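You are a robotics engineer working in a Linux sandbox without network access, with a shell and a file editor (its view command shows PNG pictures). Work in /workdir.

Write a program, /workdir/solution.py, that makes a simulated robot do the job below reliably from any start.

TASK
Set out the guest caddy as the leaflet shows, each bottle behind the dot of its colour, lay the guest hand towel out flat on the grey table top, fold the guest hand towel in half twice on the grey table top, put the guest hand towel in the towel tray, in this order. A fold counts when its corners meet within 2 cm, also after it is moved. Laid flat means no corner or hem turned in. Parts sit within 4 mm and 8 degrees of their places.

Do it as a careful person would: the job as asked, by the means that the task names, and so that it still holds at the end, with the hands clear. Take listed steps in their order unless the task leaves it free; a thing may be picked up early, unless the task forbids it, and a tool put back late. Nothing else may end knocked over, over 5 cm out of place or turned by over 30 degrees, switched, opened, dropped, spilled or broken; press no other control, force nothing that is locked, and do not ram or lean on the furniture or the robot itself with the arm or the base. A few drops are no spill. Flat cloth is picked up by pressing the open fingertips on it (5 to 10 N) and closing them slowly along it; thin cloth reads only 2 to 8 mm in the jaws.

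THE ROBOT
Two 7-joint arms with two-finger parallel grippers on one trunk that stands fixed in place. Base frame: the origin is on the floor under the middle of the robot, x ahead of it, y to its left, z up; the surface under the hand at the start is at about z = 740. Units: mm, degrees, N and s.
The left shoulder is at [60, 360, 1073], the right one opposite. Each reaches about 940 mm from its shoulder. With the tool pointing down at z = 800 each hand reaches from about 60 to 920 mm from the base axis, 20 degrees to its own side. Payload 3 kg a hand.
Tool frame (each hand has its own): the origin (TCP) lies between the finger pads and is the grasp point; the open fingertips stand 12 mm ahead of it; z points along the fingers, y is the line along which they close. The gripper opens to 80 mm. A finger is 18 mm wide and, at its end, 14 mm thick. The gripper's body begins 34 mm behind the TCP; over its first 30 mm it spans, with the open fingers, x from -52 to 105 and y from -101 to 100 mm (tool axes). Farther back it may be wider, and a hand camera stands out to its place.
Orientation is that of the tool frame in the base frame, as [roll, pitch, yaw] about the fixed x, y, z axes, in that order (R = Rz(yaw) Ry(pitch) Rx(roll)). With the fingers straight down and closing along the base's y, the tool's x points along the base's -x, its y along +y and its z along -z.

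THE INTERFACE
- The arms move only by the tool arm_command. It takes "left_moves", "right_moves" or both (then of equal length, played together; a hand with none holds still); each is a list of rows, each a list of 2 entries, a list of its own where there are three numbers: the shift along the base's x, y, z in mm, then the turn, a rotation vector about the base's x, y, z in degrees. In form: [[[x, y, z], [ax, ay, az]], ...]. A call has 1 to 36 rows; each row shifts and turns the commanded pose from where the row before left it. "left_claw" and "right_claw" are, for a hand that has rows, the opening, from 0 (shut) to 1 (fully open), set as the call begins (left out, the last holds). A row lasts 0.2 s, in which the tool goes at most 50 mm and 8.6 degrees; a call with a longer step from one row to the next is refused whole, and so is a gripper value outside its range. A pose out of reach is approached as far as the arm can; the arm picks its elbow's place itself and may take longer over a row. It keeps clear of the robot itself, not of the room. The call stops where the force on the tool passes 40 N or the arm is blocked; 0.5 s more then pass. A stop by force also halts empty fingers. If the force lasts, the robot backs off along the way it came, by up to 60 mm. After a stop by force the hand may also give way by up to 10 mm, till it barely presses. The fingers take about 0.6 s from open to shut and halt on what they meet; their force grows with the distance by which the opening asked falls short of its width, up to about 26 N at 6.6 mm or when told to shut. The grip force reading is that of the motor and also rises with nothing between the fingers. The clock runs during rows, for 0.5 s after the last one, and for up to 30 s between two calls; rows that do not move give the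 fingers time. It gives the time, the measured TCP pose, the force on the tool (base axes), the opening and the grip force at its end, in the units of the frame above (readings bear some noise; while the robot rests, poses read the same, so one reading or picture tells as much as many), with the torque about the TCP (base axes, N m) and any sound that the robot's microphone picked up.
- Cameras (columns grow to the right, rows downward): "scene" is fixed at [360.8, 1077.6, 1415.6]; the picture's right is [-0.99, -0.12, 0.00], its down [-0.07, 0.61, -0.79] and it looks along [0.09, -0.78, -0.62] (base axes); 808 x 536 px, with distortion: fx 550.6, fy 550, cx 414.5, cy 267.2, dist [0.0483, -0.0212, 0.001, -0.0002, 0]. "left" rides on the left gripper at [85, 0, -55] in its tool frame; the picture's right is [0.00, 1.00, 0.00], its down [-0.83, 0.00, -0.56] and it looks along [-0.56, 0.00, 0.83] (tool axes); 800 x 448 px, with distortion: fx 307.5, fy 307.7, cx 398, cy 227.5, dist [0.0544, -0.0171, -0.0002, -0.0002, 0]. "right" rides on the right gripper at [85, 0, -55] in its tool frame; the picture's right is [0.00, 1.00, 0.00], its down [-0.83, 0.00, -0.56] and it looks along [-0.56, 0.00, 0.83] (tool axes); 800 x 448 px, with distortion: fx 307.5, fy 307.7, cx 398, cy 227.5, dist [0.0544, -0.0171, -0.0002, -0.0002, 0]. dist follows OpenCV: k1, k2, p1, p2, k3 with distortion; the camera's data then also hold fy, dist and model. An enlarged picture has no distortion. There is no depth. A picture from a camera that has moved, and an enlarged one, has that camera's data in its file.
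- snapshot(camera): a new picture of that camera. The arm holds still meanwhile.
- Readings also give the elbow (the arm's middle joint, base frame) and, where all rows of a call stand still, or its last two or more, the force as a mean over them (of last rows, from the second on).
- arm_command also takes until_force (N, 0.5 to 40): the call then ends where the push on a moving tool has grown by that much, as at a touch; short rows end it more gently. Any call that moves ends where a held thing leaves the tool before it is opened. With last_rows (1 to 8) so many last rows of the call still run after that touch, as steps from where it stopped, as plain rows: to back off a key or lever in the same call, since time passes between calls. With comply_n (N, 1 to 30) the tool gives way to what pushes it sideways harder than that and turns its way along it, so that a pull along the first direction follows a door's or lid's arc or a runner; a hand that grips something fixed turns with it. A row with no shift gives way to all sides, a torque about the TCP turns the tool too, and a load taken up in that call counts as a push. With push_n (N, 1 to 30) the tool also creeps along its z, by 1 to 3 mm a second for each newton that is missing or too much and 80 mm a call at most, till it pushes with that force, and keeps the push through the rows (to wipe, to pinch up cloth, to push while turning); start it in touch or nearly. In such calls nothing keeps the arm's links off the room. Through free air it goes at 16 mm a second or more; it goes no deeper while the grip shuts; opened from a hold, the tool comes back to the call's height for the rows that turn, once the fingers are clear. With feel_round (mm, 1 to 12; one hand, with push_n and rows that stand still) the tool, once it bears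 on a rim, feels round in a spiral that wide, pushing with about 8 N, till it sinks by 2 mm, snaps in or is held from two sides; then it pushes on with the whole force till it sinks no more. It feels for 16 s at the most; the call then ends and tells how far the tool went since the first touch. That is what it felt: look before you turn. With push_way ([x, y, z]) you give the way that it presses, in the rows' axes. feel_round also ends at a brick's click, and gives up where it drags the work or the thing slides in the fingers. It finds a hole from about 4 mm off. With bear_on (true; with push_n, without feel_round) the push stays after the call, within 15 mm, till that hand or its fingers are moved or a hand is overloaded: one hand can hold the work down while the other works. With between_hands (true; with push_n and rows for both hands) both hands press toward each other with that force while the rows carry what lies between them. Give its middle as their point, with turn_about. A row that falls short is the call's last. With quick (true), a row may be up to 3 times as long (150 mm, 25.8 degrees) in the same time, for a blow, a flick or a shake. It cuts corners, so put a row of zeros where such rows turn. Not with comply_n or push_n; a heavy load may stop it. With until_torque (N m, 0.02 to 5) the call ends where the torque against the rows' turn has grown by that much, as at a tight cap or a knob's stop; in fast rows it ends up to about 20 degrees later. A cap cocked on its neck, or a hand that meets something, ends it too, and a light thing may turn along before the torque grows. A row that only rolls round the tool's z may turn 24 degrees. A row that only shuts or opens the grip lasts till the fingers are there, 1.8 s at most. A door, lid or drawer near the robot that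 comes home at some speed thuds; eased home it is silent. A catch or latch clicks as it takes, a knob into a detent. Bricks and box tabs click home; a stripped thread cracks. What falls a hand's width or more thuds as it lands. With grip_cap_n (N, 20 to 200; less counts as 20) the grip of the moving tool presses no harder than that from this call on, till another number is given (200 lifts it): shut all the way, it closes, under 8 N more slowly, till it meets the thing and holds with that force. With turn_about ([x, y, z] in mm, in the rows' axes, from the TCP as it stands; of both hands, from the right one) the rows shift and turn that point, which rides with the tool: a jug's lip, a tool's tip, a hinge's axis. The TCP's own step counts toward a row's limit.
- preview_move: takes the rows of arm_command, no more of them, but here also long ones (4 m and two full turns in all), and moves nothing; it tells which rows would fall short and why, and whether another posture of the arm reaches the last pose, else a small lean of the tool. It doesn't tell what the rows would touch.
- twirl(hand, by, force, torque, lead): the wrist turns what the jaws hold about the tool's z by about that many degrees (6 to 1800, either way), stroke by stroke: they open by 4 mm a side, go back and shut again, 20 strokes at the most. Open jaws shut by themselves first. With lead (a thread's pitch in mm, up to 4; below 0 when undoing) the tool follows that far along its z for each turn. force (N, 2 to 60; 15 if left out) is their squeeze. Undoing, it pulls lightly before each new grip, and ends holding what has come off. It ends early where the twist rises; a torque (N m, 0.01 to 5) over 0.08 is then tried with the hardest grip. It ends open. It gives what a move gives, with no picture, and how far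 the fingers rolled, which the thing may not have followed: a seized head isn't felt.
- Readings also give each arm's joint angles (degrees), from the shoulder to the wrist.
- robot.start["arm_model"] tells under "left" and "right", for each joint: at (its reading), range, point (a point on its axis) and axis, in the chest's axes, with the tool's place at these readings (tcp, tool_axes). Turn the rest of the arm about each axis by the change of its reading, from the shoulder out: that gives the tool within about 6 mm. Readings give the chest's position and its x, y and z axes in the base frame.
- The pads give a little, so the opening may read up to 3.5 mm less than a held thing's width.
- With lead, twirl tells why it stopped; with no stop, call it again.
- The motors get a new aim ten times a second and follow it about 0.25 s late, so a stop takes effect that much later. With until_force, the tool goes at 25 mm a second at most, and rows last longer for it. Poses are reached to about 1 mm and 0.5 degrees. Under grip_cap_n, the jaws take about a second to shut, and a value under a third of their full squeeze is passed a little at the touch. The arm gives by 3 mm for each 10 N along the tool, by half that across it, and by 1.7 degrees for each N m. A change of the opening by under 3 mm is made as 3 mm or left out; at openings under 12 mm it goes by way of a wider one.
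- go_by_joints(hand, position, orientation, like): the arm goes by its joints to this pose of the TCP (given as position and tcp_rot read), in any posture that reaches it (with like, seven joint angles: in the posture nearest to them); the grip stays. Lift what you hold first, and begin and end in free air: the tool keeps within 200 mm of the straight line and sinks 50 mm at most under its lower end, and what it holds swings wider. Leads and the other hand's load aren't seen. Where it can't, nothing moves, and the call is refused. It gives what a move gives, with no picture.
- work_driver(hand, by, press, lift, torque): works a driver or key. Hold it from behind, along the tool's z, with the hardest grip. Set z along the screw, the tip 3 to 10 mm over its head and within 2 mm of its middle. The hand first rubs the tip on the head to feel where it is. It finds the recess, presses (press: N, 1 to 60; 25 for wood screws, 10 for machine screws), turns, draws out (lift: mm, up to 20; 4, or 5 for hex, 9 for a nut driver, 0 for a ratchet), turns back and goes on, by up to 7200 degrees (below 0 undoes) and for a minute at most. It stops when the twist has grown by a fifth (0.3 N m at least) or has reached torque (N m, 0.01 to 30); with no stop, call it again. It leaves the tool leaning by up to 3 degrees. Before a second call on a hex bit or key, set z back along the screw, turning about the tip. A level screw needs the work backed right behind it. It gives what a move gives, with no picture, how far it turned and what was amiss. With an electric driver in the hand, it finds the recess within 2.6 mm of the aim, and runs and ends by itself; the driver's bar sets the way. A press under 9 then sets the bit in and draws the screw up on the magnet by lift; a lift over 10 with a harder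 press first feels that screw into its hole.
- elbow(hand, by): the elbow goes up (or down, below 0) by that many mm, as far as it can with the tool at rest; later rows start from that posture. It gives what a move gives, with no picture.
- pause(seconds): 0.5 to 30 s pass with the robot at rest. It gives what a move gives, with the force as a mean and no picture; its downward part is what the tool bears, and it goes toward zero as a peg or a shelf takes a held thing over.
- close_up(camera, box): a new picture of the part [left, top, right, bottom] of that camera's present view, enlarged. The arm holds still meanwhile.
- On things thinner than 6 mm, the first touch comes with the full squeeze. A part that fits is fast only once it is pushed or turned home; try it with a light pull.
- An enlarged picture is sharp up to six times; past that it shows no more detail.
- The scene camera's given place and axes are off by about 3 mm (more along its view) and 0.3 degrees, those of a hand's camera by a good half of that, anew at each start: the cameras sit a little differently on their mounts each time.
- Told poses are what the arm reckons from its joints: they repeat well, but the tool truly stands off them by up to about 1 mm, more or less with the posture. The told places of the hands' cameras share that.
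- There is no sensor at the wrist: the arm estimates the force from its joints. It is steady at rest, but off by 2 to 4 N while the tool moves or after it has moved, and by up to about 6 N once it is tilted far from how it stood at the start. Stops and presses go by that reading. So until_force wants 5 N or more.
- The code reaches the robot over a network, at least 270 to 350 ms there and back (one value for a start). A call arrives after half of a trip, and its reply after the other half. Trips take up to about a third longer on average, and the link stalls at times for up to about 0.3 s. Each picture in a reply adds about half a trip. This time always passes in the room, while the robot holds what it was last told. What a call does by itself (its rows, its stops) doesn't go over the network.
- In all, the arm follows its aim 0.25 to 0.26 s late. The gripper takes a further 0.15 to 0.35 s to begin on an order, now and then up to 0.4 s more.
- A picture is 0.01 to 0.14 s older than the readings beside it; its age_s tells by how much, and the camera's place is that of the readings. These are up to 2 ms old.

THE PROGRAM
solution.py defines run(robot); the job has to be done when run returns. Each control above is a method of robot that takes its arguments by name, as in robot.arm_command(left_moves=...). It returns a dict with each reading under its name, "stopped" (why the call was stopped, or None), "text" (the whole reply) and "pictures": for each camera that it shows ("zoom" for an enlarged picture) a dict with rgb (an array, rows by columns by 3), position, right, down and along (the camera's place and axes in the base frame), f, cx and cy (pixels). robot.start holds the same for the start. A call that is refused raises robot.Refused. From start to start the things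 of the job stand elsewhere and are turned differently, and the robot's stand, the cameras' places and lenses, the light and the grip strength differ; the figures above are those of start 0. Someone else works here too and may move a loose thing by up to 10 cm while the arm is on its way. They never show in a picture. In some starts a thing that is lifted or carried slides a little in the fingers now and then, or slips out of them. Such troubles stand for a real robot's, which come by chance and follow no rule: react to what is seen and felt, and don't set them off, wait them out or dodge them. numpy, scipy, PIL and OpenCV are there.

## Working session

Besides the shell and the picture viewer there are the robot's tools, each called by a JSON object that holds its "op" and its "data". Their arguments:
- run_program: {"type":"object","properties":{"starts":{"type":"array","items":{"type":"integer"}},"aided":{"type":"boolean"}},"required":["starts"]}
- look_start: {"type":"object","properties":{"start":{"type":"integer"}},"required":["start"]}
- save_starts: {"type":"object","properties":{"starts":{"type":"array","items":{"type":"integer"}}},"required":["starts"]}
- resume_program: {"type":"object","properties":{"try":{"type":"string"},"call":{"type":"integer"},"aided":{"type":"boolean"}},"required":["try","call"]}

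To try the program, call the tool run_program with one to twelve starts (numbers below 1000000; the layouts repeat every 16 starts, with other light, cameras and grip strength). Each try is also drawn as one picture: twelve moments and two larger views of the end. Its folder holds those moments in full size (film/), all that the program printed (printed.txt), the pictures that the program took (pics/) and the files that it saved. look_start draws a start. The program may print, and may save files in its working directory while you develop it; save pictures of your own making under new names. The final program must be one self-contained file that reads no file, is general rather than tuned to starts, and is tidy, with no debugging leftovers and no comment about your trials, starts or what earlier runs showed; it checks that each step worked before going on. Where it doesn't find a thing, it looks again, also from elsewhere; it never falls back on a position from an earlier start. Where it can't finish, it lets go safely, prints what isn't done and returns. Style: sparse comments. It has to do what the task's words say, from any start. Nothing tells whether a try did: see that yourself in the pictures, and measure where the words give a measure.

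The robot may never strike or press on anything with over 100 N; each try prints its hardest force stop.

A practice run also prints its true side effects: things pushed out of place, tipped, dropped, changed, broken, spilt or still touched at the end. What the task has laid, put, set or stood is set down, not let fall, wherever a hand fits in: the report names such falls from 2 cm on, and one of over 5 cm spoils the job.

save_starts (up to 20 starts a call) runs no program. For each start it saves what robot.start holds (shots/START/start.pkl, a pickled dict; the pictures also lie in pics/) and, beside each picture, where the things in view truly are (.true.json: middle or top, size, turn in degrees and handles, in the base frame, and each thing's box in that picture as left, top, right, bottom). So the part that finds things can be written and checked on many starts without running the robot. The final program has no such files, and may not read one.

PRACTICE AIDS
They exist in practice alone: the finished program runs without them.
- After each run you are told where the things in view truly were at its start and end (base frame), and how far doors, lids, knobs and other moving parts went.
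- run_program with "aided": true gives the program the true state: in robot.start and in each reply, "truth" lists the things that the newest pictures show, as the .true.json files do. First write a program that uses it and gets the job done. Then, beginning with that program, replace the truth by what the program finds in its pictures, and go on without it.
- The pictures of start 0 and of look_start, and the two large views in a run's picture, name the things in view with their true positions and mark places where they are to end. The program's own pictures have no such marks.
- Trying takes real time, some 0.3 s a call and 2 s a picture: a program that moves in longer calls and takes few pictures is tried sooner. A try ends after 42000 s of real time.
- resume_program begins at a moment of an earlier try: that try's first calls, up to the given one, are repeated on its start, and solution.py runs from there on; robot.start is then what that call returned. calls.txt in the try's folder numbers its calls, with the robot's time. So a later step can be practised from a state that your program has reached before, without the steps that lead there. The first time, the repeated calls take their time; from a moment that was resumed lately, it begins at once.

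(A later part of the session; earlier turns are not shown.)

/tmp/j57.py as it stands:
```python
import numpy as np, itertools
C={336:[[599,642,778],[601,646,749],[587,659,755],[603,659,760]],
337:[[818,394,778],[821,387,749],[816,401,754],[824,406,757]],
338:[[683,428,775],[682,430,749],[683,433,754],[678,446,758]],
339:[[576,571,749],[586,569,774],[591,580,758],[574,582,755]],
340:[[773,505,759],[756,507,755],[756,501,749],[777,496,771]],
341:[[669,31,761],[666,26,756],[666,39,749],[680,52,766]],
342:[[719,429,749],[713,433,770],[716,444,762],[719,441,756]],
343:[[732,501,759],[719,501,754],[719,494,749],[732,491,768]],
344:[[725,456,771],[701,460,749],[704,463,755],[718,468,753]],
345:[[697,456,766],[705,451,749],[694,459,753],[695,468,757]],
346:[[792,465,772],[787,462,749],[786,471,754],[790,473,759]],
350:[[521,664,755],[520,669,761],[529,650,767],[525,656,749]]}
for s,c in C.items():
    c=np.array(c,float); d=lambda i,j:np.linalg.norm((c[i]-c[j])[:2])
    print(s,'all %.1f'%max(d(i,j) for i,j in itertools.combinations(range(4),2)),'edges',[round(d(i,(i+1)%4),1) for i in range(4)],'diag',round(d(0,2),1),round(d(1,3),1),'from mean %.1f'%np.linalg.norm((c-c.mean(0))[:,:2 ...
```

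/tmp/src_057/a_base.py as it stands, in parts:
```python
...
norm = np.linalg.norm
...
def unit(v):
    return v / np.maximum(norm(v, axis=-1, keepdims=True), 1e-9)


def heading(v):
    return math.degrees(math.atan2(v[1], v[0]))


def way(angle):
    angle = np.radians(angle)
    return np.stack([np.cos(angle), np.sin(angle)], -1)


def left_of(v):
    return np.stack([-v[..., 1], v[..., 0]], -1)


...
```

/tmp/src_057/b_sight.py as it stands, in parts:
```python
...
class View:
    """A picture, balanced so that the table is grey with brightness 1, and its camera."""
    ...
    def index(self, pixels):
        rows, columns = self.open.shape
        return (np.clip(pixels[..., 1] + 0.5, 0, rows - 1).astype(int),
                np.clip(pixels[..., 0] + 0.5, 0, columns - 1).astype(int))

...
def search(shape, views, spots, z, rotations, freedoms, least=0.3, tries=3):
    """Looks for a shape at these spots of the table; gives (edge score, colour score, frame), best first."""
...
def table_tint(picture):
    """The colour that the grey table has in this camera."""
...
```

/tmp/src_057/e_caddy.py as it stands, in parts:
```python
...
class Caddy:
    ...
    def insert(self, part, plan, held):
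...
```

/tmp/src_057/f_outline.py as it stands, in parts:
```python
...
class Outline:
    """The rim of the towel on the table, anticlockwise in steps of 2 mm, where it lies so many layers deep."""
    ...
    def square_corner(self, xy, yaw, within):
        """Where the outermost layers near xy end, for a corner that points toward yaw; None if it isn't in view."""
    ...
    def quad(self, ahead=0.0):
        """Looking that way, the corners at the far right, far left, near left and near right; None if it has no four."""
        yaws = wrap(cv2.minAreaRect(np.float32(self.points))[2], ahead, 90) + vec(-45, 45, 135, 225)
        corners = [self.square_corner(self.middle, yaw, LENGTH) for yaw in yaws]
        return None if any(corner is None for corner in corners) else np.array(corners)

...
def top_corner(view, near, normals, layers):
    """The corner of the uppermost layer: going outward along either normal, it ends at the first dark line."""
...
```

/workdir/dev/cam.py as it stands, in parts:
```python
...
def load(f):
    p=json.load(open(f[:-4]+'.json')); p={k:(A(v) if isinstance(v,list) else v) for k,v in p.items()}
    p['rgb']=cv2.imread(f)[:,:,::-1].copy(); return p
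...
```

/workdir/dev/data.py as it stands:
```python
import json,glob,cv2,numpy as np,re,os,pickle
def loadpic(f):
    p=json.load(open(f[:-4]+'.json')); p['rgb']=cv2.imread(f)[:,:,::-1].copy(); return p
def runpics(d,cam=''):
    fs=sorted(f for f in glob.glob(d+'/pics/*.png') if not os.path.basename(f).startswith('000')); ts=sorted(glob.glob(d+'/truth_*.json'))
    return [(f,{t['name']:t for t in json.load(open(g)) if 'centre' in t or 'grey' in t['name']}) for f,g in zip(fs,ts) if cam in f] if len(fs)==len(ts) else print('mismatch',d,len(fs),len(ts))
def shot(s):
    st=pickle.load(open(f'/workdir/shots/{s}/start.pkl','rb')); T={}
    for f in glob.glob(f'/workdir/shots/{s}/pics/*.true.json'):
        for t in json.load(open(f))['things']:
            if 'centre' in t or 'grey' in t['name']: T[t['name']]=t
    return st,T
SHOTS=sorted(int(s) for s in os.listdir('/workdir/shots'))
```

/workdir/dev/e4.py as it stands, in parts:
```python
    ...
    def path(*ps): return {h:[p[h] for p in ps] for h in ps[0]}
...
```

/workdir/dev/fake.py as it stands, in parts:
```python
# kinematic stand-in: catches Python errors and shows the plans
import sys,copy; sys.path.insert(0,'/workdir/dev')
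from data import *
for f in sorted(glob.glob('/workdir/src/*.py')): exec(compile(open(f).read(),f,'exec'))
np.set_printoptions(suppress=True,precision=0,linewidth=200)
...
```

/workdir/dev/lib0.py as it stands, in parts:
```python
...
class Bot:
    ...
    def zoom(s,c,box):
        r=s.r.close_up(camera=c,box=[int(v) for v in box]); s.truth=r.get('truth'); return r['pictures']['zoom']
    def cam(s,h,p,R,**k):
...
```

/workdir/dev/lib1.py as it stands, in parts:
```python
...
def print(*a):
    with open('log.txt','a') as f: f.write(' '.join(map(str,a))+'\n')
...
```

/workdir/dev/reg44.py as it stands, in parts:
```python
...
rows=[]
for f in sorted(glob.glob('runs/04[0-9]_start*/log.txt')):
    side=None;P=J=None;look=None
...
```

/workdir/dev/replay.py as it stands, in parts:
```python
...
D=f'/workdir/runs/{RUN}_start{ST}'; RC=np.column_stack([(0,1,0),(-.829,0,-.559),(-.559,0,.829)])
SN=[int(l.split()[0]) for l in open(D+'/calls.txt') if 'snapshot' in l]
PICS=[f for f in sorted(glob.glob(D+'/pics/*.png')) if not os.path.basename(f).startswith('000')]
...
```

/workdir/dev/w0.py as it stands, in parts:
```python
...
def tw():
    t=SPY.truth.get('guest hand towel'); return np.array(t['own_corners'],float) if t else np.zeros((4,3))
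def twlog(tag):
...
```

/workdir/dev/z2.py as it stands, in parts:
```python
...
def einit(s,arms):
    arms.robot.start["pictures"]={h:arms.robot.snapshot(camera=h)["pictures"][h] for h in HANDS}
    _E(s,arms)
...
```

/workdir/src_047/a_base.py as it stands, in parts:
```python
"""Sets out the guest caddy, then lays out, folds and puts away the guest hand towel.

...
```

View /tmp/m1.png

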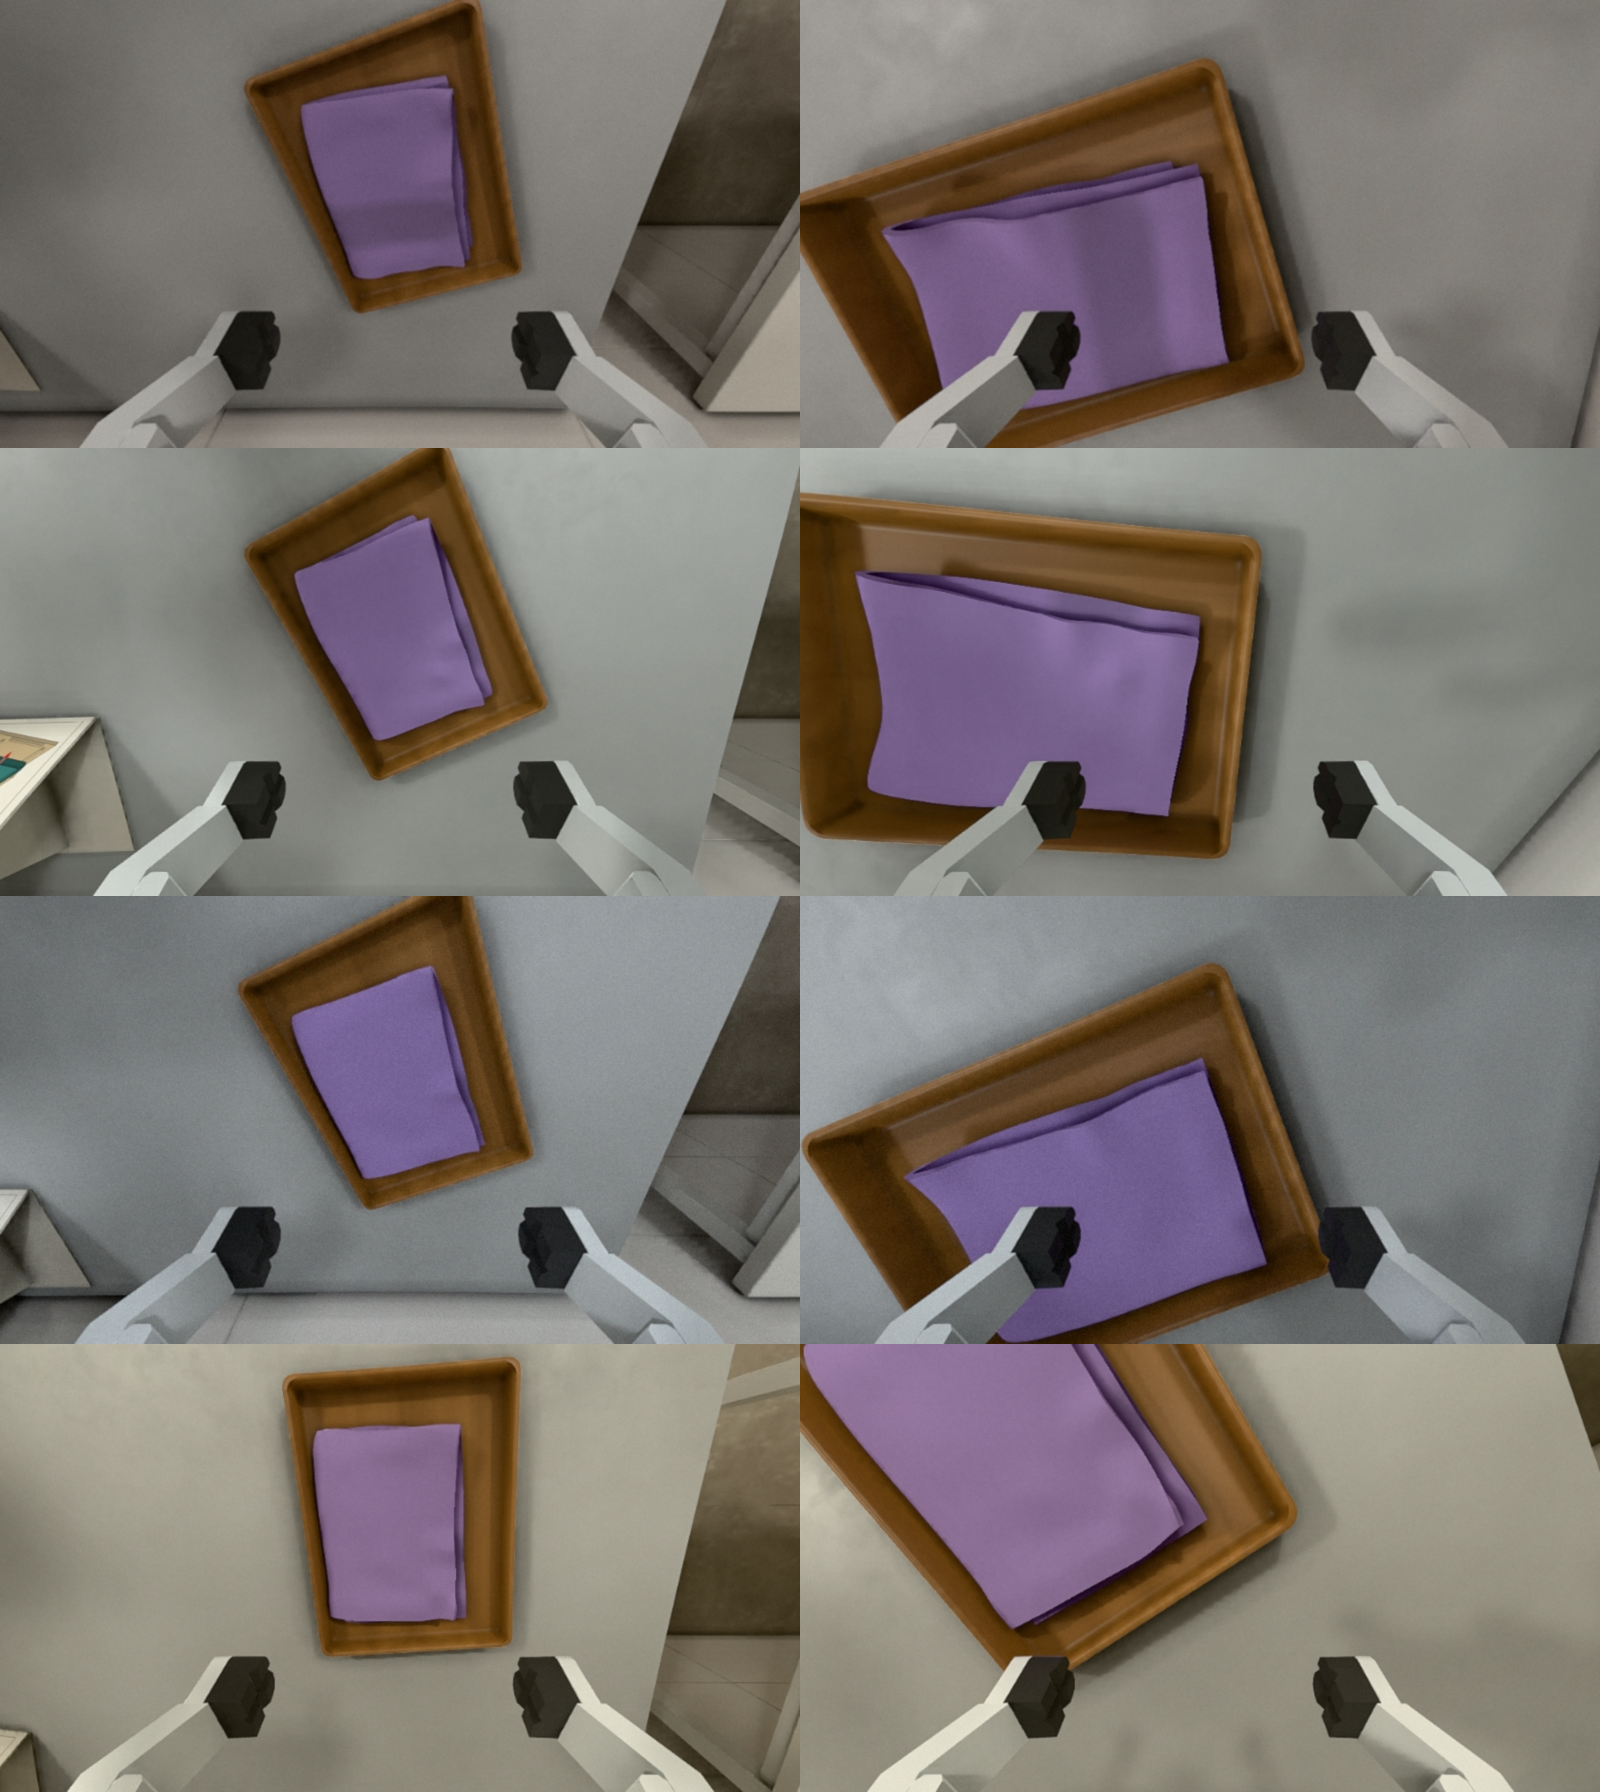

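```bash
cd /workdir/dev; cat > /tmp/ds.py <<'EOF'
import sys; sys.path.insert(0,'/workdir/dev')
from data import *
for f in sorted(glob.glob('/workdir/src/*.py')): exec(compile(open(f).read(),f,'exec'))
exec(open('/tmp/j57.py').read().split('for s,c in')[0])
def pics(D):
    snaps=[int(l.split()[0]) for l in open(D+'/calls.txt') if l.split()[-1] in('snapshot','close_up')]
    fs=[f for f in sorted(glob.glob(D+'/pics/*.png'),key=lambda f:int(re.search(r'(\d+)_\w+\.png',f).group(1))) if not f.split('/')[-1].startswith('000')]
    return snaps,fs
items=[]
for D in sorted(glob.glob('/workdir/runs/04[0-7]_*')+glob.glob('/workdir/runs/054_*')):
    if not os.path.exists(D+'/log.txt'): continue
    snaps,fs=pics(D)
    if len(snaps)!=len(fs): continue
    for l in open(D+'/log.txt'):
        if ' INSP ' in l and 'None' not in l:
            n=int(l.split()[0])
            if n in snaps and os.path.exists(f'{D}/truth_{n:03d}.json'):
                t=[t for t in json.load(open(f'{D}/truth_{n:03d}.json')) if t['name']=='guest hand towel' and 'own_corners' in t]
                if t: i=snaps.index(n); items.append((D[-12:]+f':{n}',D,fs[i-1],fs[i],np.array(t[0]['own_corners'],float),'tray' in l))
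for s,c in C.items():
    D=f'/workdir/runs/057_start{s}'; fs=pics(D)[1]
    k=max(i for i,f in enumerate(fs) if 'left' in f and i>len(fs)-9)
    items.append((D[-12:],D,fs[k-1],fs[k],np.array(c,float),True))
pickle.dump(items,open('/tmp/items.pkl','wb')); print(len(items),sum(i[5] for i in items))
EOF
python /tmp/ds.py
cat > /tmp/ft.py <<'EOF'
import sys; sys.path.insert(0,'/workdir/dev')
from data import *
for f in sorted(glob.glob('/workdir/src/*.py')): exec(compile(open(f).read(),f,'exec'))
items=pickle.load(open('/tmp/items.pkl','rb')); TINT={}
def view(D,f):
    h='left' if 'left' in f else 'right'
    if (D,h) not in TINT: TINT[D,h]=table_tint(loadpic(f'{D}/pics/000_{h}.png'))
    return View(loadpic(f),TINT[D,h])
out=[]
for name,D,fo,fc,T,tray in items:
    if not tray: continue
    vo,vc=view(D,fo),view(D,fc); o=Outline(vo,4)
    if not o.area: print(name,'no outline'); continue
    r=cv2.minAreaRect(np.float32(o.points)); a=r[2] if r[1][0]>r[1][1] else r[2]+90
    m=T[:,:2].mean(0)-o.middle; a=a if way(a)@m>0 else a+180; sw=1 if left_of(way(a))@m>0 else -1
    q=o.quad(a)
    if q is None: print(name,'no quad'); continue
    onward=unit(q[0]-q[3]+q[1]-q[2]); N=np.array([onward,sw*left_of(onward)]); k=int(sw>0); corner=q[k]; back=q[3-k]
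    top=top_corner(vc,corner,N,4); outer=Outline(vc,4).square_corner(corner,heading(N.sum(0)),50)
    if top is None or outer is None: print(name,'unseen'); continue
    NB=N*[[-1],[1]]; tb=top_corner(vo,back,NB,4); to=top_corner(vo,corner,N,4)
    T=T[np.argsort(T[:,2])]; rel=(T[:,:2]-T[0,:2])@N.T; spread=max(norm(x-y) for x in rel for y in rel)
    out.append(dict(name=name,beyond=N@(outer-top),over=None if tb is None else NB@(back-tb),oo=None if to is None else N@(corner-to),q=(q-corner)@N.T,sw=sw,rel=rel,z=T[:,2],spread=spread,hidden=(outer-T[:,:2])@N.T,fo=fo,fc=fc,D=D,N=N,corner=corner,back=back))
    print(name,np.int32(out[-1]['beyond'].round()),'over',None if tb is None else np.int32(out[-1]['over'].round()),'len %.0f %.0f'%(norm(corner-back),norm(q[1-k]-q[2+k])),'rel',np.int32(rel[1:].round()).tolist(),'%.0f'%spread)
pickle.dump(out,open('/tmp/feat.pkl','wb'))
EOF
time python /tmp/ft.py
```

```text
190 92
042_start210:137 [ 1 17] over [1 5] len 209 211 rel [[-5, 9], [7, -2], [-7, 14]] 22
042_start211:128 [ 2 16] over [1 3] len 208 209 rel [[-6, 11], [-10, 14], [-2, -2]] 17
042_start214:156 [ 1 19] over [0 5] len 208 209 rel [[6, 9], [5, 11], [6, -8]] 19
042_start215:153 [ 4 15] over [1 2] len 210 211 rel [[11, 11], [-5, 6], [8, -4]] 17
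042_start218:136 [ 5 19] over [2 6] len 207 211 rel [[-1, 11], [12, 9], [8, -8]] 21
042_start220:126 [ 3 17] over [1 6] len 203 210 rel [[-1, 7], [-3, 10], [-5, -4]] 15
042_start224:218 [ 4 16] over [1 2] len 207 215 rel [[-11, 16], [9, -2], [6, -6]] 28
043_start226:124 [-7 23] over [1 7] len 206 213 rel [[-2, 7], [-10, 21], [7, -2]] 29
043_start226:140 [-4 22] over [1 6] len 205 213 rel [[-2, 7], [-10, 20], [2, -1]] 24
043_start240:236 [17 16] over [1 5] len 200 207 rel [[6, 7], [3, 18], [-10, 4]] 19
043_start240:252 [ 3 16] over [0 6] len 208 207 rel [[6, 7], [2, 18], [2, 2]] 18
043_start241:213 [ 8 14] over [0 2] len 202 217 rel [[-17, 12], [0, 0], [-9, -1]] 21
044_start256:367 [ 5 20] over [1 4] len 207 209 rel [[-7, 18], [5, 16], [2, -3]] 23
044_start256:383 [ 3 17] over [1 4] len 209 207 rel [[-7, 18], [4, 15], [4, 2]] 19
044_start260:511 [ 3 16] over [0 5] len 206 210 rel [[6, -16], [7, 2], [7, -14]] 18
044_start264:397 [ 2 18] over [0 3] len 212 210 rel [[-12, 14], [-3, 15], [0, -5]] 23
044_start265:346 [ 7 15] over [2 5] len 209 208 rel [[-3, 10], [-5, 13], [-7, 0]] 14
044_start267:534 [10 21] over [1 7] len 209 207 rel [[-8, 16], [-10, 20], [-10, -2]] 22
044_start267:550 [ 7 19] over [0 7] len 213 207 rel [[-9, 16], [-12, 19], [-6, 1]] 22
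044_start269:433 [ 4 18] over [1 5] len 206 208 rel [[10, 10], [8, 12], [6, -6]] 18
044_start271:502 [ 5 22] over [0 3] len 207 208 rel [[-19, 22], [-6, 19], [-5, 1]] 29
044_start271:518 [ 3 15] over [0 2] len 206 207 rel [[-19, 23], [-5, 19], [-5, 8]] 30
045_start262:483 [ 2 18] over [1 6] len 208 207 rel [[-8, 16], [5, 15], [4, -2]] 23
045_start273:386 [ 3 24] over [4 2] len 213 214 rel [[-7, 12], [6, 8], [9, -14]] 30
045_start273:402 [ 5 20] over [11  3] len 220 212 rel [[-9, 11], [6, 7], [8, -11]] 27
045_start273:417 [ 5 20] over [11  3] len 221 212 rel [[-9, 11], [6, 7], [8, -11]] 27
045_start275:328 [ 3 17] over [8 4] len 211 208 rel [[1, 6], [18, 5], [15, -12]] 23
045_start276:633 [ 1 24] over [0 8] len 206 209 rel [[3, 11], [9, 14], [9, -10]] 24
045_start276:649 [ 1 15] over [4 7] len 209 209 rel [[3, 12], [8, 13], [9, -2]] 16
045_start280:632 [ 5 17] over [1 7] len 208 213 rel [[1, 9], [-6, 20], [-4, 5]] 21
045_start283:457 [15 18] over [1 8] len 211 205 rel [[-15, 15], [-12, 19], [-17, 3]] 22
045_start283:473 [ 7 18] over [1 5] len 214 207 rel [[-14, 15], [-12, 18], [-7, 1]] 22
045_start285:388 [ 2 17] over [2 5] len 206 206 rel [[7, 9], [7, 9], [9, -9]] 18
045_start286:332 [ 1 22] over [1 4] len 211 210 rel [[-5, 11], [8, 12], [9, -8]] 24
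045_start286:348 [ 6 19] over [5 3] len 208 210 rel [[-5, 11], [8, 12], [5, -3]] 17
047_start304:566 [ 4 12] over [1 3] len 203 205 rel [[-3, 11], [6, 12], [3, 2]] 13
047_start305:311 [ 5 20] over [2 4] len 209 207 rel [[-3, 9], [6, 10], [4, -9]] 19
047_start305:327 [ 6 12] over [2 4] len 207 206 rel [[-2, 9], [5, 8], [0, -1]] 11
047_start306:444 [ 3 26] over [1 5] len 208 208 rel [[7, 13], [7, 9], [7, -13]] 25
047_start306:460 [ 2 19] over [1 4] len 212 207 rel [[7, 12], [7, 8], [7, -6]] 18
047_start311:522 [ 2 23] over [0 7] len 209 205 rel [[-4, 12], [-4, 15], [0, -6]] 22
047_start311:538 [ 2 24] over [0 8] len 210 207 rel [[-5, 10], [-6, 13], [-2, -8]] 21
047_start311:554 [ 2 12] over [1 7] len 208 207 rel [[-3, 10], [-3, 11], [-2, 3]] 12
047_start313:376 [ 4 18] over [0 7] len 206 203 rel [[-4, 14], [-6, 13], [-5, -3]] 16
047_start313:392 [ 7 12] over [1 7] len 206 205 rel [[-3, 15], [-6, 14], [-8, 3]] 16
047_start318:529 [ 5 19] over [ 0 11] len 200 204 rel [[-4, 15], [-4, 20], [-8, 3]] 20
047_start318:545 [ 5 12] over [0 8] len 204 206 rel [[-4, 15], [-5, 19], [-5, 8]] 19
054_start322:506 [ 3 18] over [3 3] len 211 208 rel [[2, 9], [13, 7], [13, -10]] 22
054_start322:522 [ 3 15] over [4 3] len 211 207 rel [[3, 9], [13, 6], [13, -4]] 16
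054_start323:482 [ 1 23] over [1 4] len 202 209 rel [[0, 8], [8, 13], [10, -10]] 23
054_start323:498 [ 3 17] over [2 3] len 205 208 rel [[1, 9], [9, 12], [8, -4]] 16
054_start324:432 [ 4 21] over [0 8] len 208 213 rel [[6, 5], [0, 18], [3, -2]] 20
054_start324:448 [ 4 20] over [1 7] len 211 215 rel [[6, 5], [0, 18], [3, 0]] 18
054_start324:464 [ 3 18] over [1 7] len 210 216 rel [[6, 5], [0, 18], [2, 2]] 18
054_start325:499 [ 2 22] over [1 4] len 209 206 rel [[6, 6], [-6, 12], [7, -11]] 26
054_start325:515 [ 2 19] over [1 4] len 209 206 rel [[-7, 10], [5, 6], [7, -8]] 22
054_start325:531 [ 2 22] over [3 4] len 210 206 rel [[-6, 9], [6, 5], [8, -11]] 25
054_start325:546 [ 1 22] over [3 4] len 210 206 rel [[-6, 9], [6, 5], [8, -11]] 25
054_start326:361 [21 12] over [42 12] len 194 204 rel [[1, 9], [-2, 16], [-20, 6]] 21
054_start326:377 [ 7 12] over [42 12] len 195 206 rel [[2, 10], [-1, 16], [-5, 7]] 16
054_start327:459 [ 4 19] over [1 1] len 215 210 rel [[-1, 11], [15, 7], [15, -7]] 24
054_start327:475 [ 7 17] over [11  2] len 214 210 rel [[0, 10], [15, 6], [10, -5]] 18
054_start328:331 [ 3 21] over [1 4] len 209 208 rel [[-2, 5], [7, 4], [7, -16]] 23
054_start328:347 [ 7 18] over [2 2] len 213 208 rel [[-2, 5], [7, 3], [6, -15]] 21
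054_start328:363 [ 5 28] over [8 2] len 215 208 rel [[-2, 7], [7, 3], [4, -20]] 28
054_start328:378 [ 5 38] over [7 2] len 216 208 rel [[-2, 7], [7, 3], [4, -20]] 28
054_start328:602 [ 5 16] over [0 8] len 202 209 rel [[-2, 6], [-7, 18], [-8, 3]] 20
054_start328:618 [ 5 15] over [0 8] len 207 209 rel [[-2, 7], [-9, 18], [-7, 4]] 21
054_start330:325 [18 16] over [ 0 11] len 203 209 rel [[0, 9], [0, 13], [-17, -1]] 22
054_start330:341 [ 4 12] over [1 9] len 209 208 rel [[0, 9], [0, 13], [-5, 2]] 13
054_start331:390 [ 9 27] over [1 5] len 205 206 rel [[17, 14], [4, 23], [8, 4]] 24
054_start331:405 [11 30] over [1 5] len 213 208 rel [[37, 4], [24, 10], [26, -14]] 37
054_start331:420 [ 1 42] over [1 5] len 201 212 rel [[44, 6], [36, 1], [45, -34]] 56
054_start332:335 [22 10] over [0 6] len 201 208 rel [[1, 2], [7, 6], [-14, -2]] 22
054_start332:351 [ 2 13] over [1 4] len 204 210 rel [[1, 3], [7, 6], [7, -4]] 10
054_start333:408 [ 2 21] over [2 3] len 214 211 rel [[19, 2], [2, 2], [21, -18]] 28
054_start333:424 [ 4 22] over [7 2] len 215 210 rel [[3, 3], [19, 2], [17, -19]] 26
054_start333:440 [ 1 21] over [8 2] len 217 208 rel [[1, 2], [18, 2], [19, -19]] 27
054_start335:414 [ 2 19] over [1 3] len 210 208 rel [[-3, 8], [7, 12], [7, -6]] 18
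054_start335:430 [ 4 11] over [1 3] len 209 208 rel [[-3, 9], [6, 13], [4, 3]] 14
057_start336 [ 5 17] over [0 4] len 209 207 rel [[-13, 14], [3, 13], [-2, -4]] 21
057_start337 [ 6 15] over [0 2] len 207 206 rel [[-8, 13], [-1, 19], [-4, 6]] 19
057_start338 [ 3 19] over [1 3] len 205 208 rel [[1, 3], [-3, 16], [1, -2]] 19
057_start339 [ 4 15] over [9 4] len 217 212 rel [[-1, 11], [16, 8], [10, -3]] 18
057_start340 [ 2 15] over [9 4] len 214 212 rel [[1, 6], [17, 0], [20, -9]] 24
057_start341 [-2 28] over [1 4] len 211 210 rel [[4, 12], [5, 7], [9, -17]] 30
057_start342 [ 4 12] over [1 3] len 207 208 rel [[4, 11], [2, 15], [-5, 6]] 15
057_start343 [ 3 11] over [1 3] len 207 209 rel [[1, 7], [14, 5], [12, -5]] 16
057_start344 [ 1 16] over [6 6] len 213 207 rel [[19, 1], [4, 2], [20, -13]] 24
057_start345 [ 2 12] over [1 5] len 205 207 rel [[-8, 11], [-4, 19], [-6, 7]] 20
057_start346 [3 9] over [1 7] len 210 209 rel [[2, 9], [7, 9], [6, 1]] 11
057_start350 [ 1 20] over [0 6] len 209 206 rel [[0, 9], [1, 14], [1, -7]] 21
real	0m13.496s
user	0m16.681s
sys	0m1.551s
```

```bash
cd /workdir/dev; cat > /tmp/ft2.py <<'EOF'
import pickle,re,numpy as np,itertools
np.set_printoptions(suppress=True,precision=2,linewidth=200)
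F=[f for f in pickle.load(open('/tmp/feat.pkl','rb')) if '331' not in f['name']]
for f in F:
    f['stay']=f['turn']=None
    if ':' in f['name']:
        n=int(f['name'].split(':')[1]); g={}
        for l in open(f['D']+'/log.txt'):
            m=re.match(r'(\d+)\s+gauge (\w) 2 \(\[(-?\d+), (-?\d+)\], \[(-?\d+), (-?\d+)\]',l)
            if m and int(m[1])<n: g[m[2]]=np.array(m.groups()[2:],float)
            m=re.match(r'(\d+) [\d.]+ INSP tray .*?\] (\[\[.*\]\]) ',l)
            if m and int(m[1])==n: f['ord']=np.array(eval(m[2]),float)[:,:2]
        if g: a,b=('l','r') if f['sw']>0 else ('r','l'); f['stay'],f['turn']=g[a][:2]+(1.5,2),g[b][:2]+(1.5,2)
    else:
        r=f['rel'][1:]; f['ord']=r[[1,0,2]] if '344' in f['name'] else r
    q=f['q']; k=int(f['sw']>0)
    f['lo'],f['lc']=np.linalg.norm(q[k]-q[3-k]),np.linalg.norm(q[1-k]-q[2+k]); f['wh'],f['wf']=np.linalg.norm(q[0]-q[1]),np.linalg.norm(q[2]-q[3])
    f['skew']=(q[k,0]-q[1-k,0]), (q[3-k,0]-q[2+k,0])
pickle.dump(F,open('/tmp/feat2.pkl','wb'))
G=[f for f in F if f['stay'] is not None]
d=np.array([f['ord'][0]-f['stay'] for f in G]); print(len(G),len(F),'S-stay',d.mean(0),d.std(0))
def reg(G,y,names,fs):
    X=np.array([[1]+[fn(f) for fn in fs] for f in G]); Y=np.array([y(f) for f in G]); w=np.linalg.lstsq(X,Y,rcond=None)[0]
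    print('  ',dict(zip(['1']+names,w.round(2))),'sd %.1f -> %.1f'%(Y.std(),(Y-X@w).std()))
FS={'lo':lambda f:f['lo']-208,'lc':lambda f:f['lc']-208,'o0':lambda f:min(f['over'][0],12)%12.5 if f['over'][0]<30 and f['over'][0]>0 else 0,'o1':lambda f:f['over'][1],'wh':lambda f:f['wh']-155,'wf':lambda f:f['wf']-150,'sh':lambda f:f['skew'][0],'sf':lambda f:f['skew'][1],'b0':lambda f:f['beyond'][0],'b1':lambda f:f['beyond'][1]}
FT=dict(FS,sx=lambda f:f['stay'][0],sy=lambda f:f['stay'][1],tx=lambda f:f['turn'][0],ty=lambda f:f['turn'][1])
for tag,y in (('Ux',lambda f:f['ord'][1,0]),('Uy',lambda f:f['ord'][1,1]),('Sx',lambda f:f['ord'][0,0]),('Ox-Sx',lambda f:max(0,*f['ord'][:,0])-min(0,f['ord'][0,0])),('Oy',lambda f:f['ord'][:,1].max()),('spread',lambda f:f['spread'])):
    for S,D in ((F,FS),(G,FT)):
        print(tag,len(S)); chosen=[]
        for _ in range(4):
            def sd(ns):
                X=np.array([[1]+[D[n](f) for n in ns] for f in S]); Y=np.array([y(f) for f in S]); return (Y-X@np.linalg.lstsq(X,Y,rcond=None)[0]).std()
            chosen.append(min((n for n in D if n not in chosen),key=lambda n:sd(chosen+[n])))
            if len(chosen)>1: reg(S,y,chosen,[D[n] for n in chosen])
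EOF
python /tmp/ft2.py 2>&1 | sed 's/np.float64//g'
```

```text
76 88 S-stay [ 4.51 -0.21] [5.83 3.97]
Ux 88
   {'1': (4.06), 'wh': (-1.19), 'o0': (0.81)} sd 7.5 -> 5.1
   {'1': (5.55), 'wh': (-1.25), 'o0': (0.74), 'b0': (-0.29)} sd 7.5 -> 5.0
   {'1': (5.41), 'wh': (-1.28), 'o0': (0.64), 'b0': (-0.29), 'wf': (0.38)} sd 7.5 -> 4.9
Ux 76
   {'1': (9.89), 'wh': (-1.12), 'o1': (-0.9)} sd 7.3 -> 5.3
   {'1': (7.65), 'wh': (-1.02), 'o1': (-0.69), 'o0': (0.55)} sd 7.3 -> 5.1
   {'1': (7.33), 'wh': (-1.06), 'o1': (-0.66), 'o0': (0.46), 'wf': (0.39)} sd 7.3 -> 5.0
Uy 88
   {'1': (9.9), 'wh': (1.34), 'lo': (-0.35)} sd 6.1 -> 3.2
   {'1': (7.82), 'wh': (1.26), 'lo': (-0.25), 'o1': (0.44)} sd 6.1 -> 3.1
   {'1': (8.21), 'wh': (1.29), 'lo': (-0.22), 'o1': (0.38), 'lc': (-0.26)} sd 6.1 -> 3.1
Uy 76
   {'1': (5.95), 'wh': (1.21), 'o1': (0.79)} sd 6.1 -> 3.1
   {'1': (7.26), 'wh': (1.15), 'o1': (0.67), 'o0': (-0.32)} sd 6.1 -> 3.0
   {'1': (7.61), 'wh': (1.2), 'o1': (0.61), 'o0': (-0.3), 'lc': (-0.19)} sd 6.1 -> 3.0
Sx 88
   {'1': (-5.43), 'o1': (0.89), 'wh': (-0.55)} sd 5.8 -> 5.3
   {'1': (-4.96), 'o1': (1.14), 'wh': (-0.66), 'b0': (-0.36)} sd 5.8 -> 5.2
   {'1': (-3.43), 'o1': (0.99), 'wh': (-0.72), 'b0': (-0.38), 'sh': (-0.24)} sd 5.8 -> 5.1
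Sx 76
   {'1': (12.48), 'ty': (0.81), 'sx': (0.47)} sd 5.9 -> 5.1
   {'1': (14.29), 'ty': (0.8), 'sx': (0.65), 'wh': (-0.53)} sd 5.9 -> 4.9
   {'1': (8.87), 'ty': (0.65), 'sx': (0.64), 'wh': (-0.74), 'o1': (0.68)} sd 5.9 -> 4.6
Ox-Sx 88
   {'1': (14.28), 'o1': (-1.19), 'o0': (0.58)} sd 5.4 -> 3.9
   {'1': (14.38), 'o1': (-1.12), 'o0': (0.49), 'wh': (-0.2)} sd 5.4 -> 3.9
   {'1': (14.05), 'o1': (-1.05), 'o0': (0.43), 'wh': (-0.24), 'lc': (0.27)} sd 5.4 -> 3.8
Ox-Sx 76
   {'1': (14.94), 'o1': (-1.47), 'sx': (-0.29)} sd 5.3 -> 3.4
   {'1': (13.71), 'o1': (-1.36), 'sx': (-0.37), 'lc': (0.31)} sd 5.3 -> 3.3
   {'1': (11.76), 'o1': (-1.09), 'sx': (-0.34), 'lc': (0.49), 'sh': (0.28)} sd 5.3 -> 3.2
Oy 88
   {'1': (11.76), 'wh': (1.14), 'lo': (-0.24)} sd 5.1 -> 2.7
   {'1': (11.26), 'wh': (1.16), 'lo': (-0.21), 'b0': (0.11)} sd 5.1 -> 2.7
   {'1': (10.83), 'wh': (1.18), 'lo': (-0.17), 'b0': (0.12), 'sf': (0.12)} sd 5.1 -> 2.7
Oy 76
   {'1': (11.75), 'wh': (1.16), 'lo': (-0.23)} sd 5.0 -> 2.7
   {'1': (8.08), 'wh': (1.17), 'lo': (-0.23), 'ty': (-0.26)} sd 5.0 -> 2.6
   {'1': (6.26), 'wh': (1.11), 'lo': (-0.17), 'ty': (-0.31), 'o1': (0.23)} sd 5.0 -> 2.6
spread 88
   {'1': (8.66), 'b1': (0.67), 'lc': (0.24)} sd 4.6 -> 3.3
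   {'1': (7.07), 'b1': (0.71), 'lc': (0.3), 'b0': (0.17)} sd 4.6 -> 3.3
   {'1': (7.41), 'b1': (0.65), 'lc': (0.42), 'b0': (0.21), 'sh': (0.22)} sd 4.6 -> 3.2
spread 76
   {'1': (8.76), 'b1': (0.66), 'lc': (0.25)} sd 4.6 -> 3.4
   {'1': (7.12), 'b1': (0.65), 'lc': (0.33), 'sx': (-0.27)} sd 4.6 -> 3.3
   {'1': (4.84), 'b1': (0.71), 'lc': (0.4), 'sx': (-0.28), 'b0': (0.21)} sd 4.6 -> 3.2
```

```bash
cd /workdir/dev; cat > /tmp/ft3.py <<'EOF'
import pickle,numpy as np,math
F=pickle.load(open('/tmp/feat2.pkl','rb'))
for i,f in enumerate(F):
    n=F[i+1] if i+1<len(F) else None
    f['final']=not(n and n['D']==f['D'] and int(n['name'].split(':')[1])-int(f['name'].split(':')[1])<25)
    P=np.vstack([[0,0],f['ord']]); f['edge']=max(np.linalg.norm(P[i]-P[(i+1)%4]) for i in range(4))
    f['s'],f['i']=f['beyond']-(0,.5); f['o0']=f['over'][0] if f['over'][0]<30 else 0; f['o1']=f['over'][1]
A=lambda f:max(f['s'],math.hypot(.75*f['s'],f['i']))
R={'A':A,
'B o0':lambda f:max(f['s'],math.hypot(max(.75*f['s'],1.4*f['o0']),f['i'])),
'B o0 1.8':lambda f:max(f['s'],math.hypot(max(.75*f['s'],1.8*f['o0']),f['i'])),
'C wh':lambda f:max(A(f),4+1.1*(f['wh']-145)),
'D o0+wh':lambda f:max(f['s'],math.hypot(max(.75*f['s'],1.4*f['o0']),f['i']),4+1.1*(f['wh']-145)),
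'E lens':lambda f:max(f['s'],math.hypot(max(.75*f['s'],1.4*(max(f['lo'],f['lc'])-205)),f['i'])),
'F lens+wh':lambda f:max(f['s'],math.hypot(max(.75*f['s'],1.4*(max(f['lo'],f['lc'])-205)),f['i']),4+1.1*(f['wh']-145)),
'G o0,o1':lambda f:max(f['s'],math.hypot(max(.75*f['s'],.8*(14.3-1.2*f['o1']+.6*f['o0'])),f['i'])),
'H o0,o1,wh':lambda f:max(f['s'],math.hypot(max(.75*f['s'],.8*(14.3-1.2*f['o1']+.6*f['o0'])),f['i']),6+1.1*(f['wh']-145)),
}
G=[f for f in F if f['final']]; print(len(G),'fail all',sum(f['spread']>20 for f in G),'edge',sum(f['edge']>20 for f in G))
for k,r in R.items():
    S=sorted(G,key=r); print('%-11s'%k,' | '.join('%d: %.1f f%d e%d'%(n,r(S[n-1]),sum(f['spread']>20 for f in S[:n]),sum(f['edge']>20 for f in S[:n])) for n in (12,16,20,24,28,32,36,40,44)))
for f in sorted(G,key=A): print(f['name'],'%.1f'%A(f),'lo %.0f lc %.0f wh %.0f wf %.0f o %.0f %.0f'%(f['lo'],f['lc'],f['wh'],f['wf'],f['o0'],f['o1']),f['stay'],np.int32(f['ord']).tolist(),'%.0f e%.0f'%(f['spread'],f['edge']),'*'*int(f['spread']>20))
EOF
python /tmp/ft3.py; cd ..; grep -h "ERR2 True" runs/04[4-7]*/log.txt runs/054*/log.txt | awk '{print $5":"$NF}' | sort -n | tr '\n' ' '
```

```text
55 fail all 22 edge 13
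A           12: 12.6 f0 e0 | 16: 14.5 f0 e0 | 20: 14.9 f3 e2 | 24: 15.3 f5 e4 | 28: 16.1 f6 e5 | 32: 16.9 f8 e5 | 36: 17.1 f10 e6 | 40: 17.7 f12 e7 | 44: 18.5 f13 e8
B o0        12: 12.6 f0 e0 | 16: 14.9 f2 e1 | 20: 15.3 f3 e2 | 24: 15.6 f4 e3 | 28: 16.6 f5 e3 | 32: 17.1 f7 e4 | 36: 17.6 f10 e6 | 40: 18.5 f11 e7 | 44: 19.0 f13 e7
B o0 1.8    12: 12.6 f0 e0 | 16: 14.9 f2 e1 | 20: 15.3 f4 e3 | 24: 16.0 f4 e3 | 28: 16.7 f5 e3 | 32: 17.2 f7 e4 | 36: 17.7 f9 e5 | 40: 18.5 f11 e7 | 44: 19.6 f14 e8
C wh        12: 15.9 f3 e3 | 16: 16.3 f4 e4 | 20: 17.1 f4 e4 | 24: 17.5 f6 e4 | 28: 17.9 f7 e5 | 32: 18.6 f8 e5 | 36: 19.0 f9 e5 | 40: 19.4 f11 e6 | 44: 20.1 f12 e7
D o0+wh     12: 16.0 f1 e1 | 16: 17.1 f2 e2 | 20: 17.5 f3 e3 | 24: 17.9 f5 e4 | 28: 18.6 f6 e4 | 32: 19.0 f7 e4 | 36: 19.4 f9 e6 | 40: 19.7 f10 e6 | 44: 20.5 f12 e7
E lens      12: 12.9 f0 e0 | 16: 15.4 f1 e1 | 20: 16.4 f2 e1 | 24: 16.8 f2 e1 | 28: 18.0 f3 e1 | 32: 18.7 f6 e3 | 36: 19.3 f8 e4 | 40: 19.9 f11 e5 | 44: 20.8 f13 e7
F lens+wh   12: 16.8 f0 e0 | 16: 17.5 f0 e0 | 20: 18.1 f1 e0 | 24: 18.6 f2 e1 | 28: 19.2 f5 e3 | 32: 19.4 f7 e3 | 36: 19.9 f9 e4 | 40: 20.5 f11 e6 | 44: 21.6 f13 e8
G o0,o1     12: 14.6 f0 e0 | 16: 16.2 f1 e0 | 20: 17.2 f3 e1 | 24: 17.5 f5 e3 | 28: 18.1 f7 e4 | 32: 18.3 f8 e5 | 36: 18.8 f9 e5 | 40: 19.0 f12 e7 | 44: 19.8 f14 e8
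H o0,o1,wh  12: 17.9 f2 e2 | 16: 18.4 f3 e3 | 20: 18.9 f4 e4 | 24: 19.4 f6 e5 | 28: 19.8 f7 e5 | 32: 20.5 f8 e5 | 36: 21.1 f10 e6 | 40: 21.4 f11 e6 | 44: 22.5 f11 e6
057_start346 8.9 lo 210 lc 209 wh 156 wf 153 o 1 7 None [[2, 8], [6, 9], [5, 1]] 11 e9 
057_start343 11.2 lo 207 lc 209 wh 151 wf 151 o 1 3 None [[0, 6], [13, 5], [12, -4]] 16 e13 
047_start311:554 11.3 lo 208 lc 207 wh 155 wf 151 o 1 7 [-7.5 12. ] [[-2, 11], [-2, 12], [-1, 3]] 12 e11 
054_start335:430 11.3 lo 209 lc 208 wh 157 wf 151 o 1 3 [-5.5  7. ] [[-2, 9], [8, 12], [5, 2]] 14 e10 
047_start318:545 11.6 lo 204 lc 206 wh 158 wf 148 o -0 8 [-5.5 13. ] [[-3, 15], [-3, 19], [-5, 8]] 19 e15 
047_start304:566 11.7 lo 203 lc 205 wh 156 wf 152 o 1 3 [-7.5 12. ] [[-2, 11], [7, 12], [3, 2]] 13 e11 
054_start330:341 11.7 lo 209 lc 208 wh 160 wf 150 o 1 9 [-1.5 10. ] [[1, 9], [1, 13], [-5, 2]] 13 e13 
057_start345 12.0 lo 205 lc 207 wh 159 wf 153 o 1 5 None [[-7, 11], [-4, 19], [-6, 7]] 20 e14 
057_start342 12.1 lo 207 lc 208 wh 158 wf 149 o 1 3 None [[3, 11], [1, 15], [-4, 5]] 15 e12 
054_start332:351 12.3 lo 204 lc 210 wh 154 wf 156 o 1 4 [-7.5  7. ] [[2, 3], [8, 5], [7, -5]] 10 e10 
047_start313:392 12.4 lo 206 lc 205 wh 155 wf 148 o 1 7 [-6.5 12. ] [[-2, 16], [-4, 14], [-8, 4]] 16 e16 
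054_start326:377 12.6 lo 195 lc 206 wh 155 wf 153 o 0 12 [-10.5  13. ] [[3, 10], [0, 16], [-5, 7]] 16 e10 
047_start305:327 12.7 lo 207 lc 206 wh 155 wf 151 o 2 4 [-2.5  9. ] [[-2, 9], [6, 8], [0, -1]] 11 e11 
045_start276:649 14.2 lo 209 lc 209 wh 159 wf 153 o 4 7 [-3.5  9. ] [[3, 12], [8, 13], [9, -2]] 16 e15 
057_start339 14.4 lo 217 lc 212 wh 156 wf 155 o 9 4 None [[0, 11], [15, 7], [9, -2]] 18 e17 
054_start322:522 14.5 lo 211 lc 207 wh 156 wf 151 o 4 3 [-8.5 13. ] [[4, 9], [13, 5], [13, -5]] 16 e14 
042_start215:153 14.6 lo 210 lc 211 wh 153 wf 152 o 1 2 [-11.5   5. ] [[-5, 6], [10, 11], [8, -4]] 17 e16 
057_start340 14.8 lo 214 lc 212 wh 148 wf 151 o 9 4 None [[1, 5], [17, 0], [19, -9]] 24 e22 *
054_start328:618 14.9 lo 207 lc 209 wh 159 wf 151 o 0 8 [-10.5  12. ] [[-1, 7], [-6, 20], [-6, 5]] 21 e15 *
044_start271:518 14.9 lo 206 lc 207 wh 160 wf 151 o 0 2 [-4.5 12. ] [[-18, 23], [-4, 19], [-5, 8]] 30 e29 *
057_start344 15.1 lo 213 lc 207 wh 149 wf 154 o 6 6 None [[3, 1], [18, 0], [20, -13]] 24 e24 *
043_start241:213 15.2 lo 202 lc 217 wh 152 wf 152 o 0 2 [-3.5 13. ] [[-17, 12], [0, 0], [-9, -2]] 21 e21 *
044_start265:346 15.2 lo 209 lc 208 wh 159 wf 148 o 2 5 [-2.5 13. ] [[-2, 11], [-4, 14], [-7, 1]] 14 e13 
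057_start337 15.3 lo 207 lc 206 wh 157 wf 151 o -0 2 None [[-7, 12], [0, 19], [-4, 6]] 19 e15 
042_start224:218 15.3 lo 207 lc 215 wh 156 wf 150 o 1 2 [-8.5 10. ] [[-11, 16], [9, -2], [6, -6]] 28 e27 *
044_start260:511 15.5 lo 206 lc 210 wh 155 wf 150 o 0 5 [-10.5  13. ] [[-4, 17], [4, 18], [1, 3]] 18 e17 
043_start240:252 15.6 lo 208 lc 207 wh 157 wf 153 o -0 6 [0.5 8. ] [[6, 7], [4, 18], [2, 2]] 18 e16 
042_start211:128 16.1 lo 208 lc 209 wh 158 wf 148 o 1 3 [-7.5 12. ] [[-5, 11], [-9, 15], [-2, -2]] 17 e18 
044_start256:383 16.3 lo 209 lc 207 wh 157 wf 152 o 1 4 [-5.5 12. ] [[-5, 18], [6, 15], [4, 2]] 19 e19 
054_start323:498 16.5 lo 205 lc 208 wh 158 wf 154 o 2 3 [-7.5 10. ] [[1, 9], [10, 12], [7, -4]] 16 e16 
057_start336 16.6 lo 209 lc 207 wh 157 wf 150 o 0 4 None [[-13, 13], [2, 12], [-2, -3]] 21 e19 *
045_start280:632 16.9 lo 208 lc 213 wh 162 wf 150 o 1 7 [-1.5  4. ] [[3, 9], [-2, 21], [-3, 6]] 21 e15 *
045_start285:388 16.9 lo 206 lc 206 wh 152 wf 149 o 2 5 [-3.5 13. ] [[7, 8], [7, 8], [9, -10]] 18 e18 
042_start210:137 16.9 lo 209 lc 211 wh 159 wf 154 o 1 5 [-5.5 10. ] [[-5, 10], [-7, 15], [7, -3]] 22 e23 *
042_start220:126 17.0 lo 203 lc 210 wh 153 wf 151 o 1 6 [-7.5 11. ] [[0, 7], [-1, 11], [-5, -4]] 15 e16 
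045_start275:328 17.1 lo 211 lc 208 wh 152 wf 150 o 8 4 [-11.5   8. ] [[1, 6], [18, 4], [14, -12]] 23 e18 *
044_start264:397 17.5 lo 212 lc 210 wh 156 wf 152 o 0 3 [-8.5 12. ] [[-12, 15], [-3, 15], [0, -5]] 23 e20 *
054_start324:464 17.5 lo 210 lc 216 wh 159 wf 154 o 1 7 [-0.5  5. ] [[7, 4], [2, 18], [3, 1]] 18 e17 
045_start262:483 17.6 lo 208 lc 207 wh 159 wf 150 o 1 6 [-5.5 15. ] [[-7, 17], [6, 15], [4, -3]] 23 e18 *
044_start269:433 17.7 lo 206 lc 208 wh 153 wf 148 o 1 5 [-3.5 14. ] [[10, 10], [8, 12], [6, -6]] 18 e18 
054_start327:475 17.7 lo 214 lc 210 wh 156 wf 154 o 11 2 [-7.5 14. ] [[0, 10], [15, 5], [10, -5]] 18 e16 
047_start306:460 18.1 lo 212 lc 207 wh 154 wf 151 o 1 4 [-2.5 14. ] [[9, 10], [9, 6], [5, -8]] 18 e15 
045_start283:473 18.4 lo 214 lc 207 wh 161 wf 151 o 1 5 [-10.5  10. ] [[-12, 17], [-9, 20], [-7, 2]] 22 e21 *
057_start338 18.5 lo 205 lc 208 wh 159 wf 149 o 1 3 None [[1, 2], [-3, 16], [0, -2]] 19 e19 
042_start218:136 18.6 lo 207 lc 211 wh 154 wf 150 o 2 6 [-4.5 13. ] [[-1, 11], [11, 9], [8, -7]] 21 e16 *
042_start214:156 18.6 lo 208 lc 209 wh 155 wf 146 o 0 5 [-5.5 14. ] [[6, 8], [6, 10], [5, -9]] 19 e19 
045_start286:348 18.9 lo 208 lc 210 wh 158 wf 156 o 5 3 [-11.5  10. ] [[-3, 12], [10, 10], [5, -4]] 17 e15 
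044_start267:550 19.0 lo 213 lc 207 wh 162 wf 148 o 0 7 [-6.5 11. ] [[-8, 16], [-10, 19], [-6, 1]] 22 e18 *
057_start350 19.6 lo 209 lc 206 wh 160 wf 151 o 0 6 None [[0, 8], [0, 13], [1, -7]] 21 e21 *
054_start333:440 20.1 lo 217 lc 208 wh 151 wf 151 o 8 2 [-11.5  10. ] [[1, 2], [18, 2], [19, -19]] 27 e27 *
045_start273:417 20.1 lo 221 lc 212 wh 154 wf 155 o 11 3 [-5.5 10. ] [[-8, 12], [6, 7], [7, -11]] 27 e18 *
054_start325:546 21.1 lo 210 lc 206 wh 153 wf 151 o 3 4 [-10.5  10. ] [[-6, 9], [7, 5], [8, -11]] 25 e16 *
043_start226:140 21.3 lo 205 lc 213 wh 162 wf 156 o 1 6 [-2.5 11. ] [[-1, 7], [-8, 21], [2, -1]] 24 e24 *
057_start341 27.6 lo 211 lc 210 wh 159 wf 146 o 1 4 None [[4, 12], [5, 6], [9, -16]] 30 e24 *
054_start328:378 37.6 lo 216 lc 208 wh 151 wf 149 o 7 2 [-6.5  7. ] [[-2, 7], [7, 3], [3, -21]] 28 e24 *
11.8:17 13.7:14 14.3:19 14.6:17 14.7:14 14.9:16 15.8:18 15.9:19 16.0:16 16.1:17 16.1:24 16.3:16 16.3:18 16.4:16 16.4:17 16.5:16 16.8:16 16.8:17 16.9:18 17.4:28 17.8:16 17.9:19 18.0:18 18.0:19 18.3:19 18.5:18 18.6:25 18.8:18 18.8:19 18.8:27 19.1:16 19.3:21 19.4:25 19.6:20 
```

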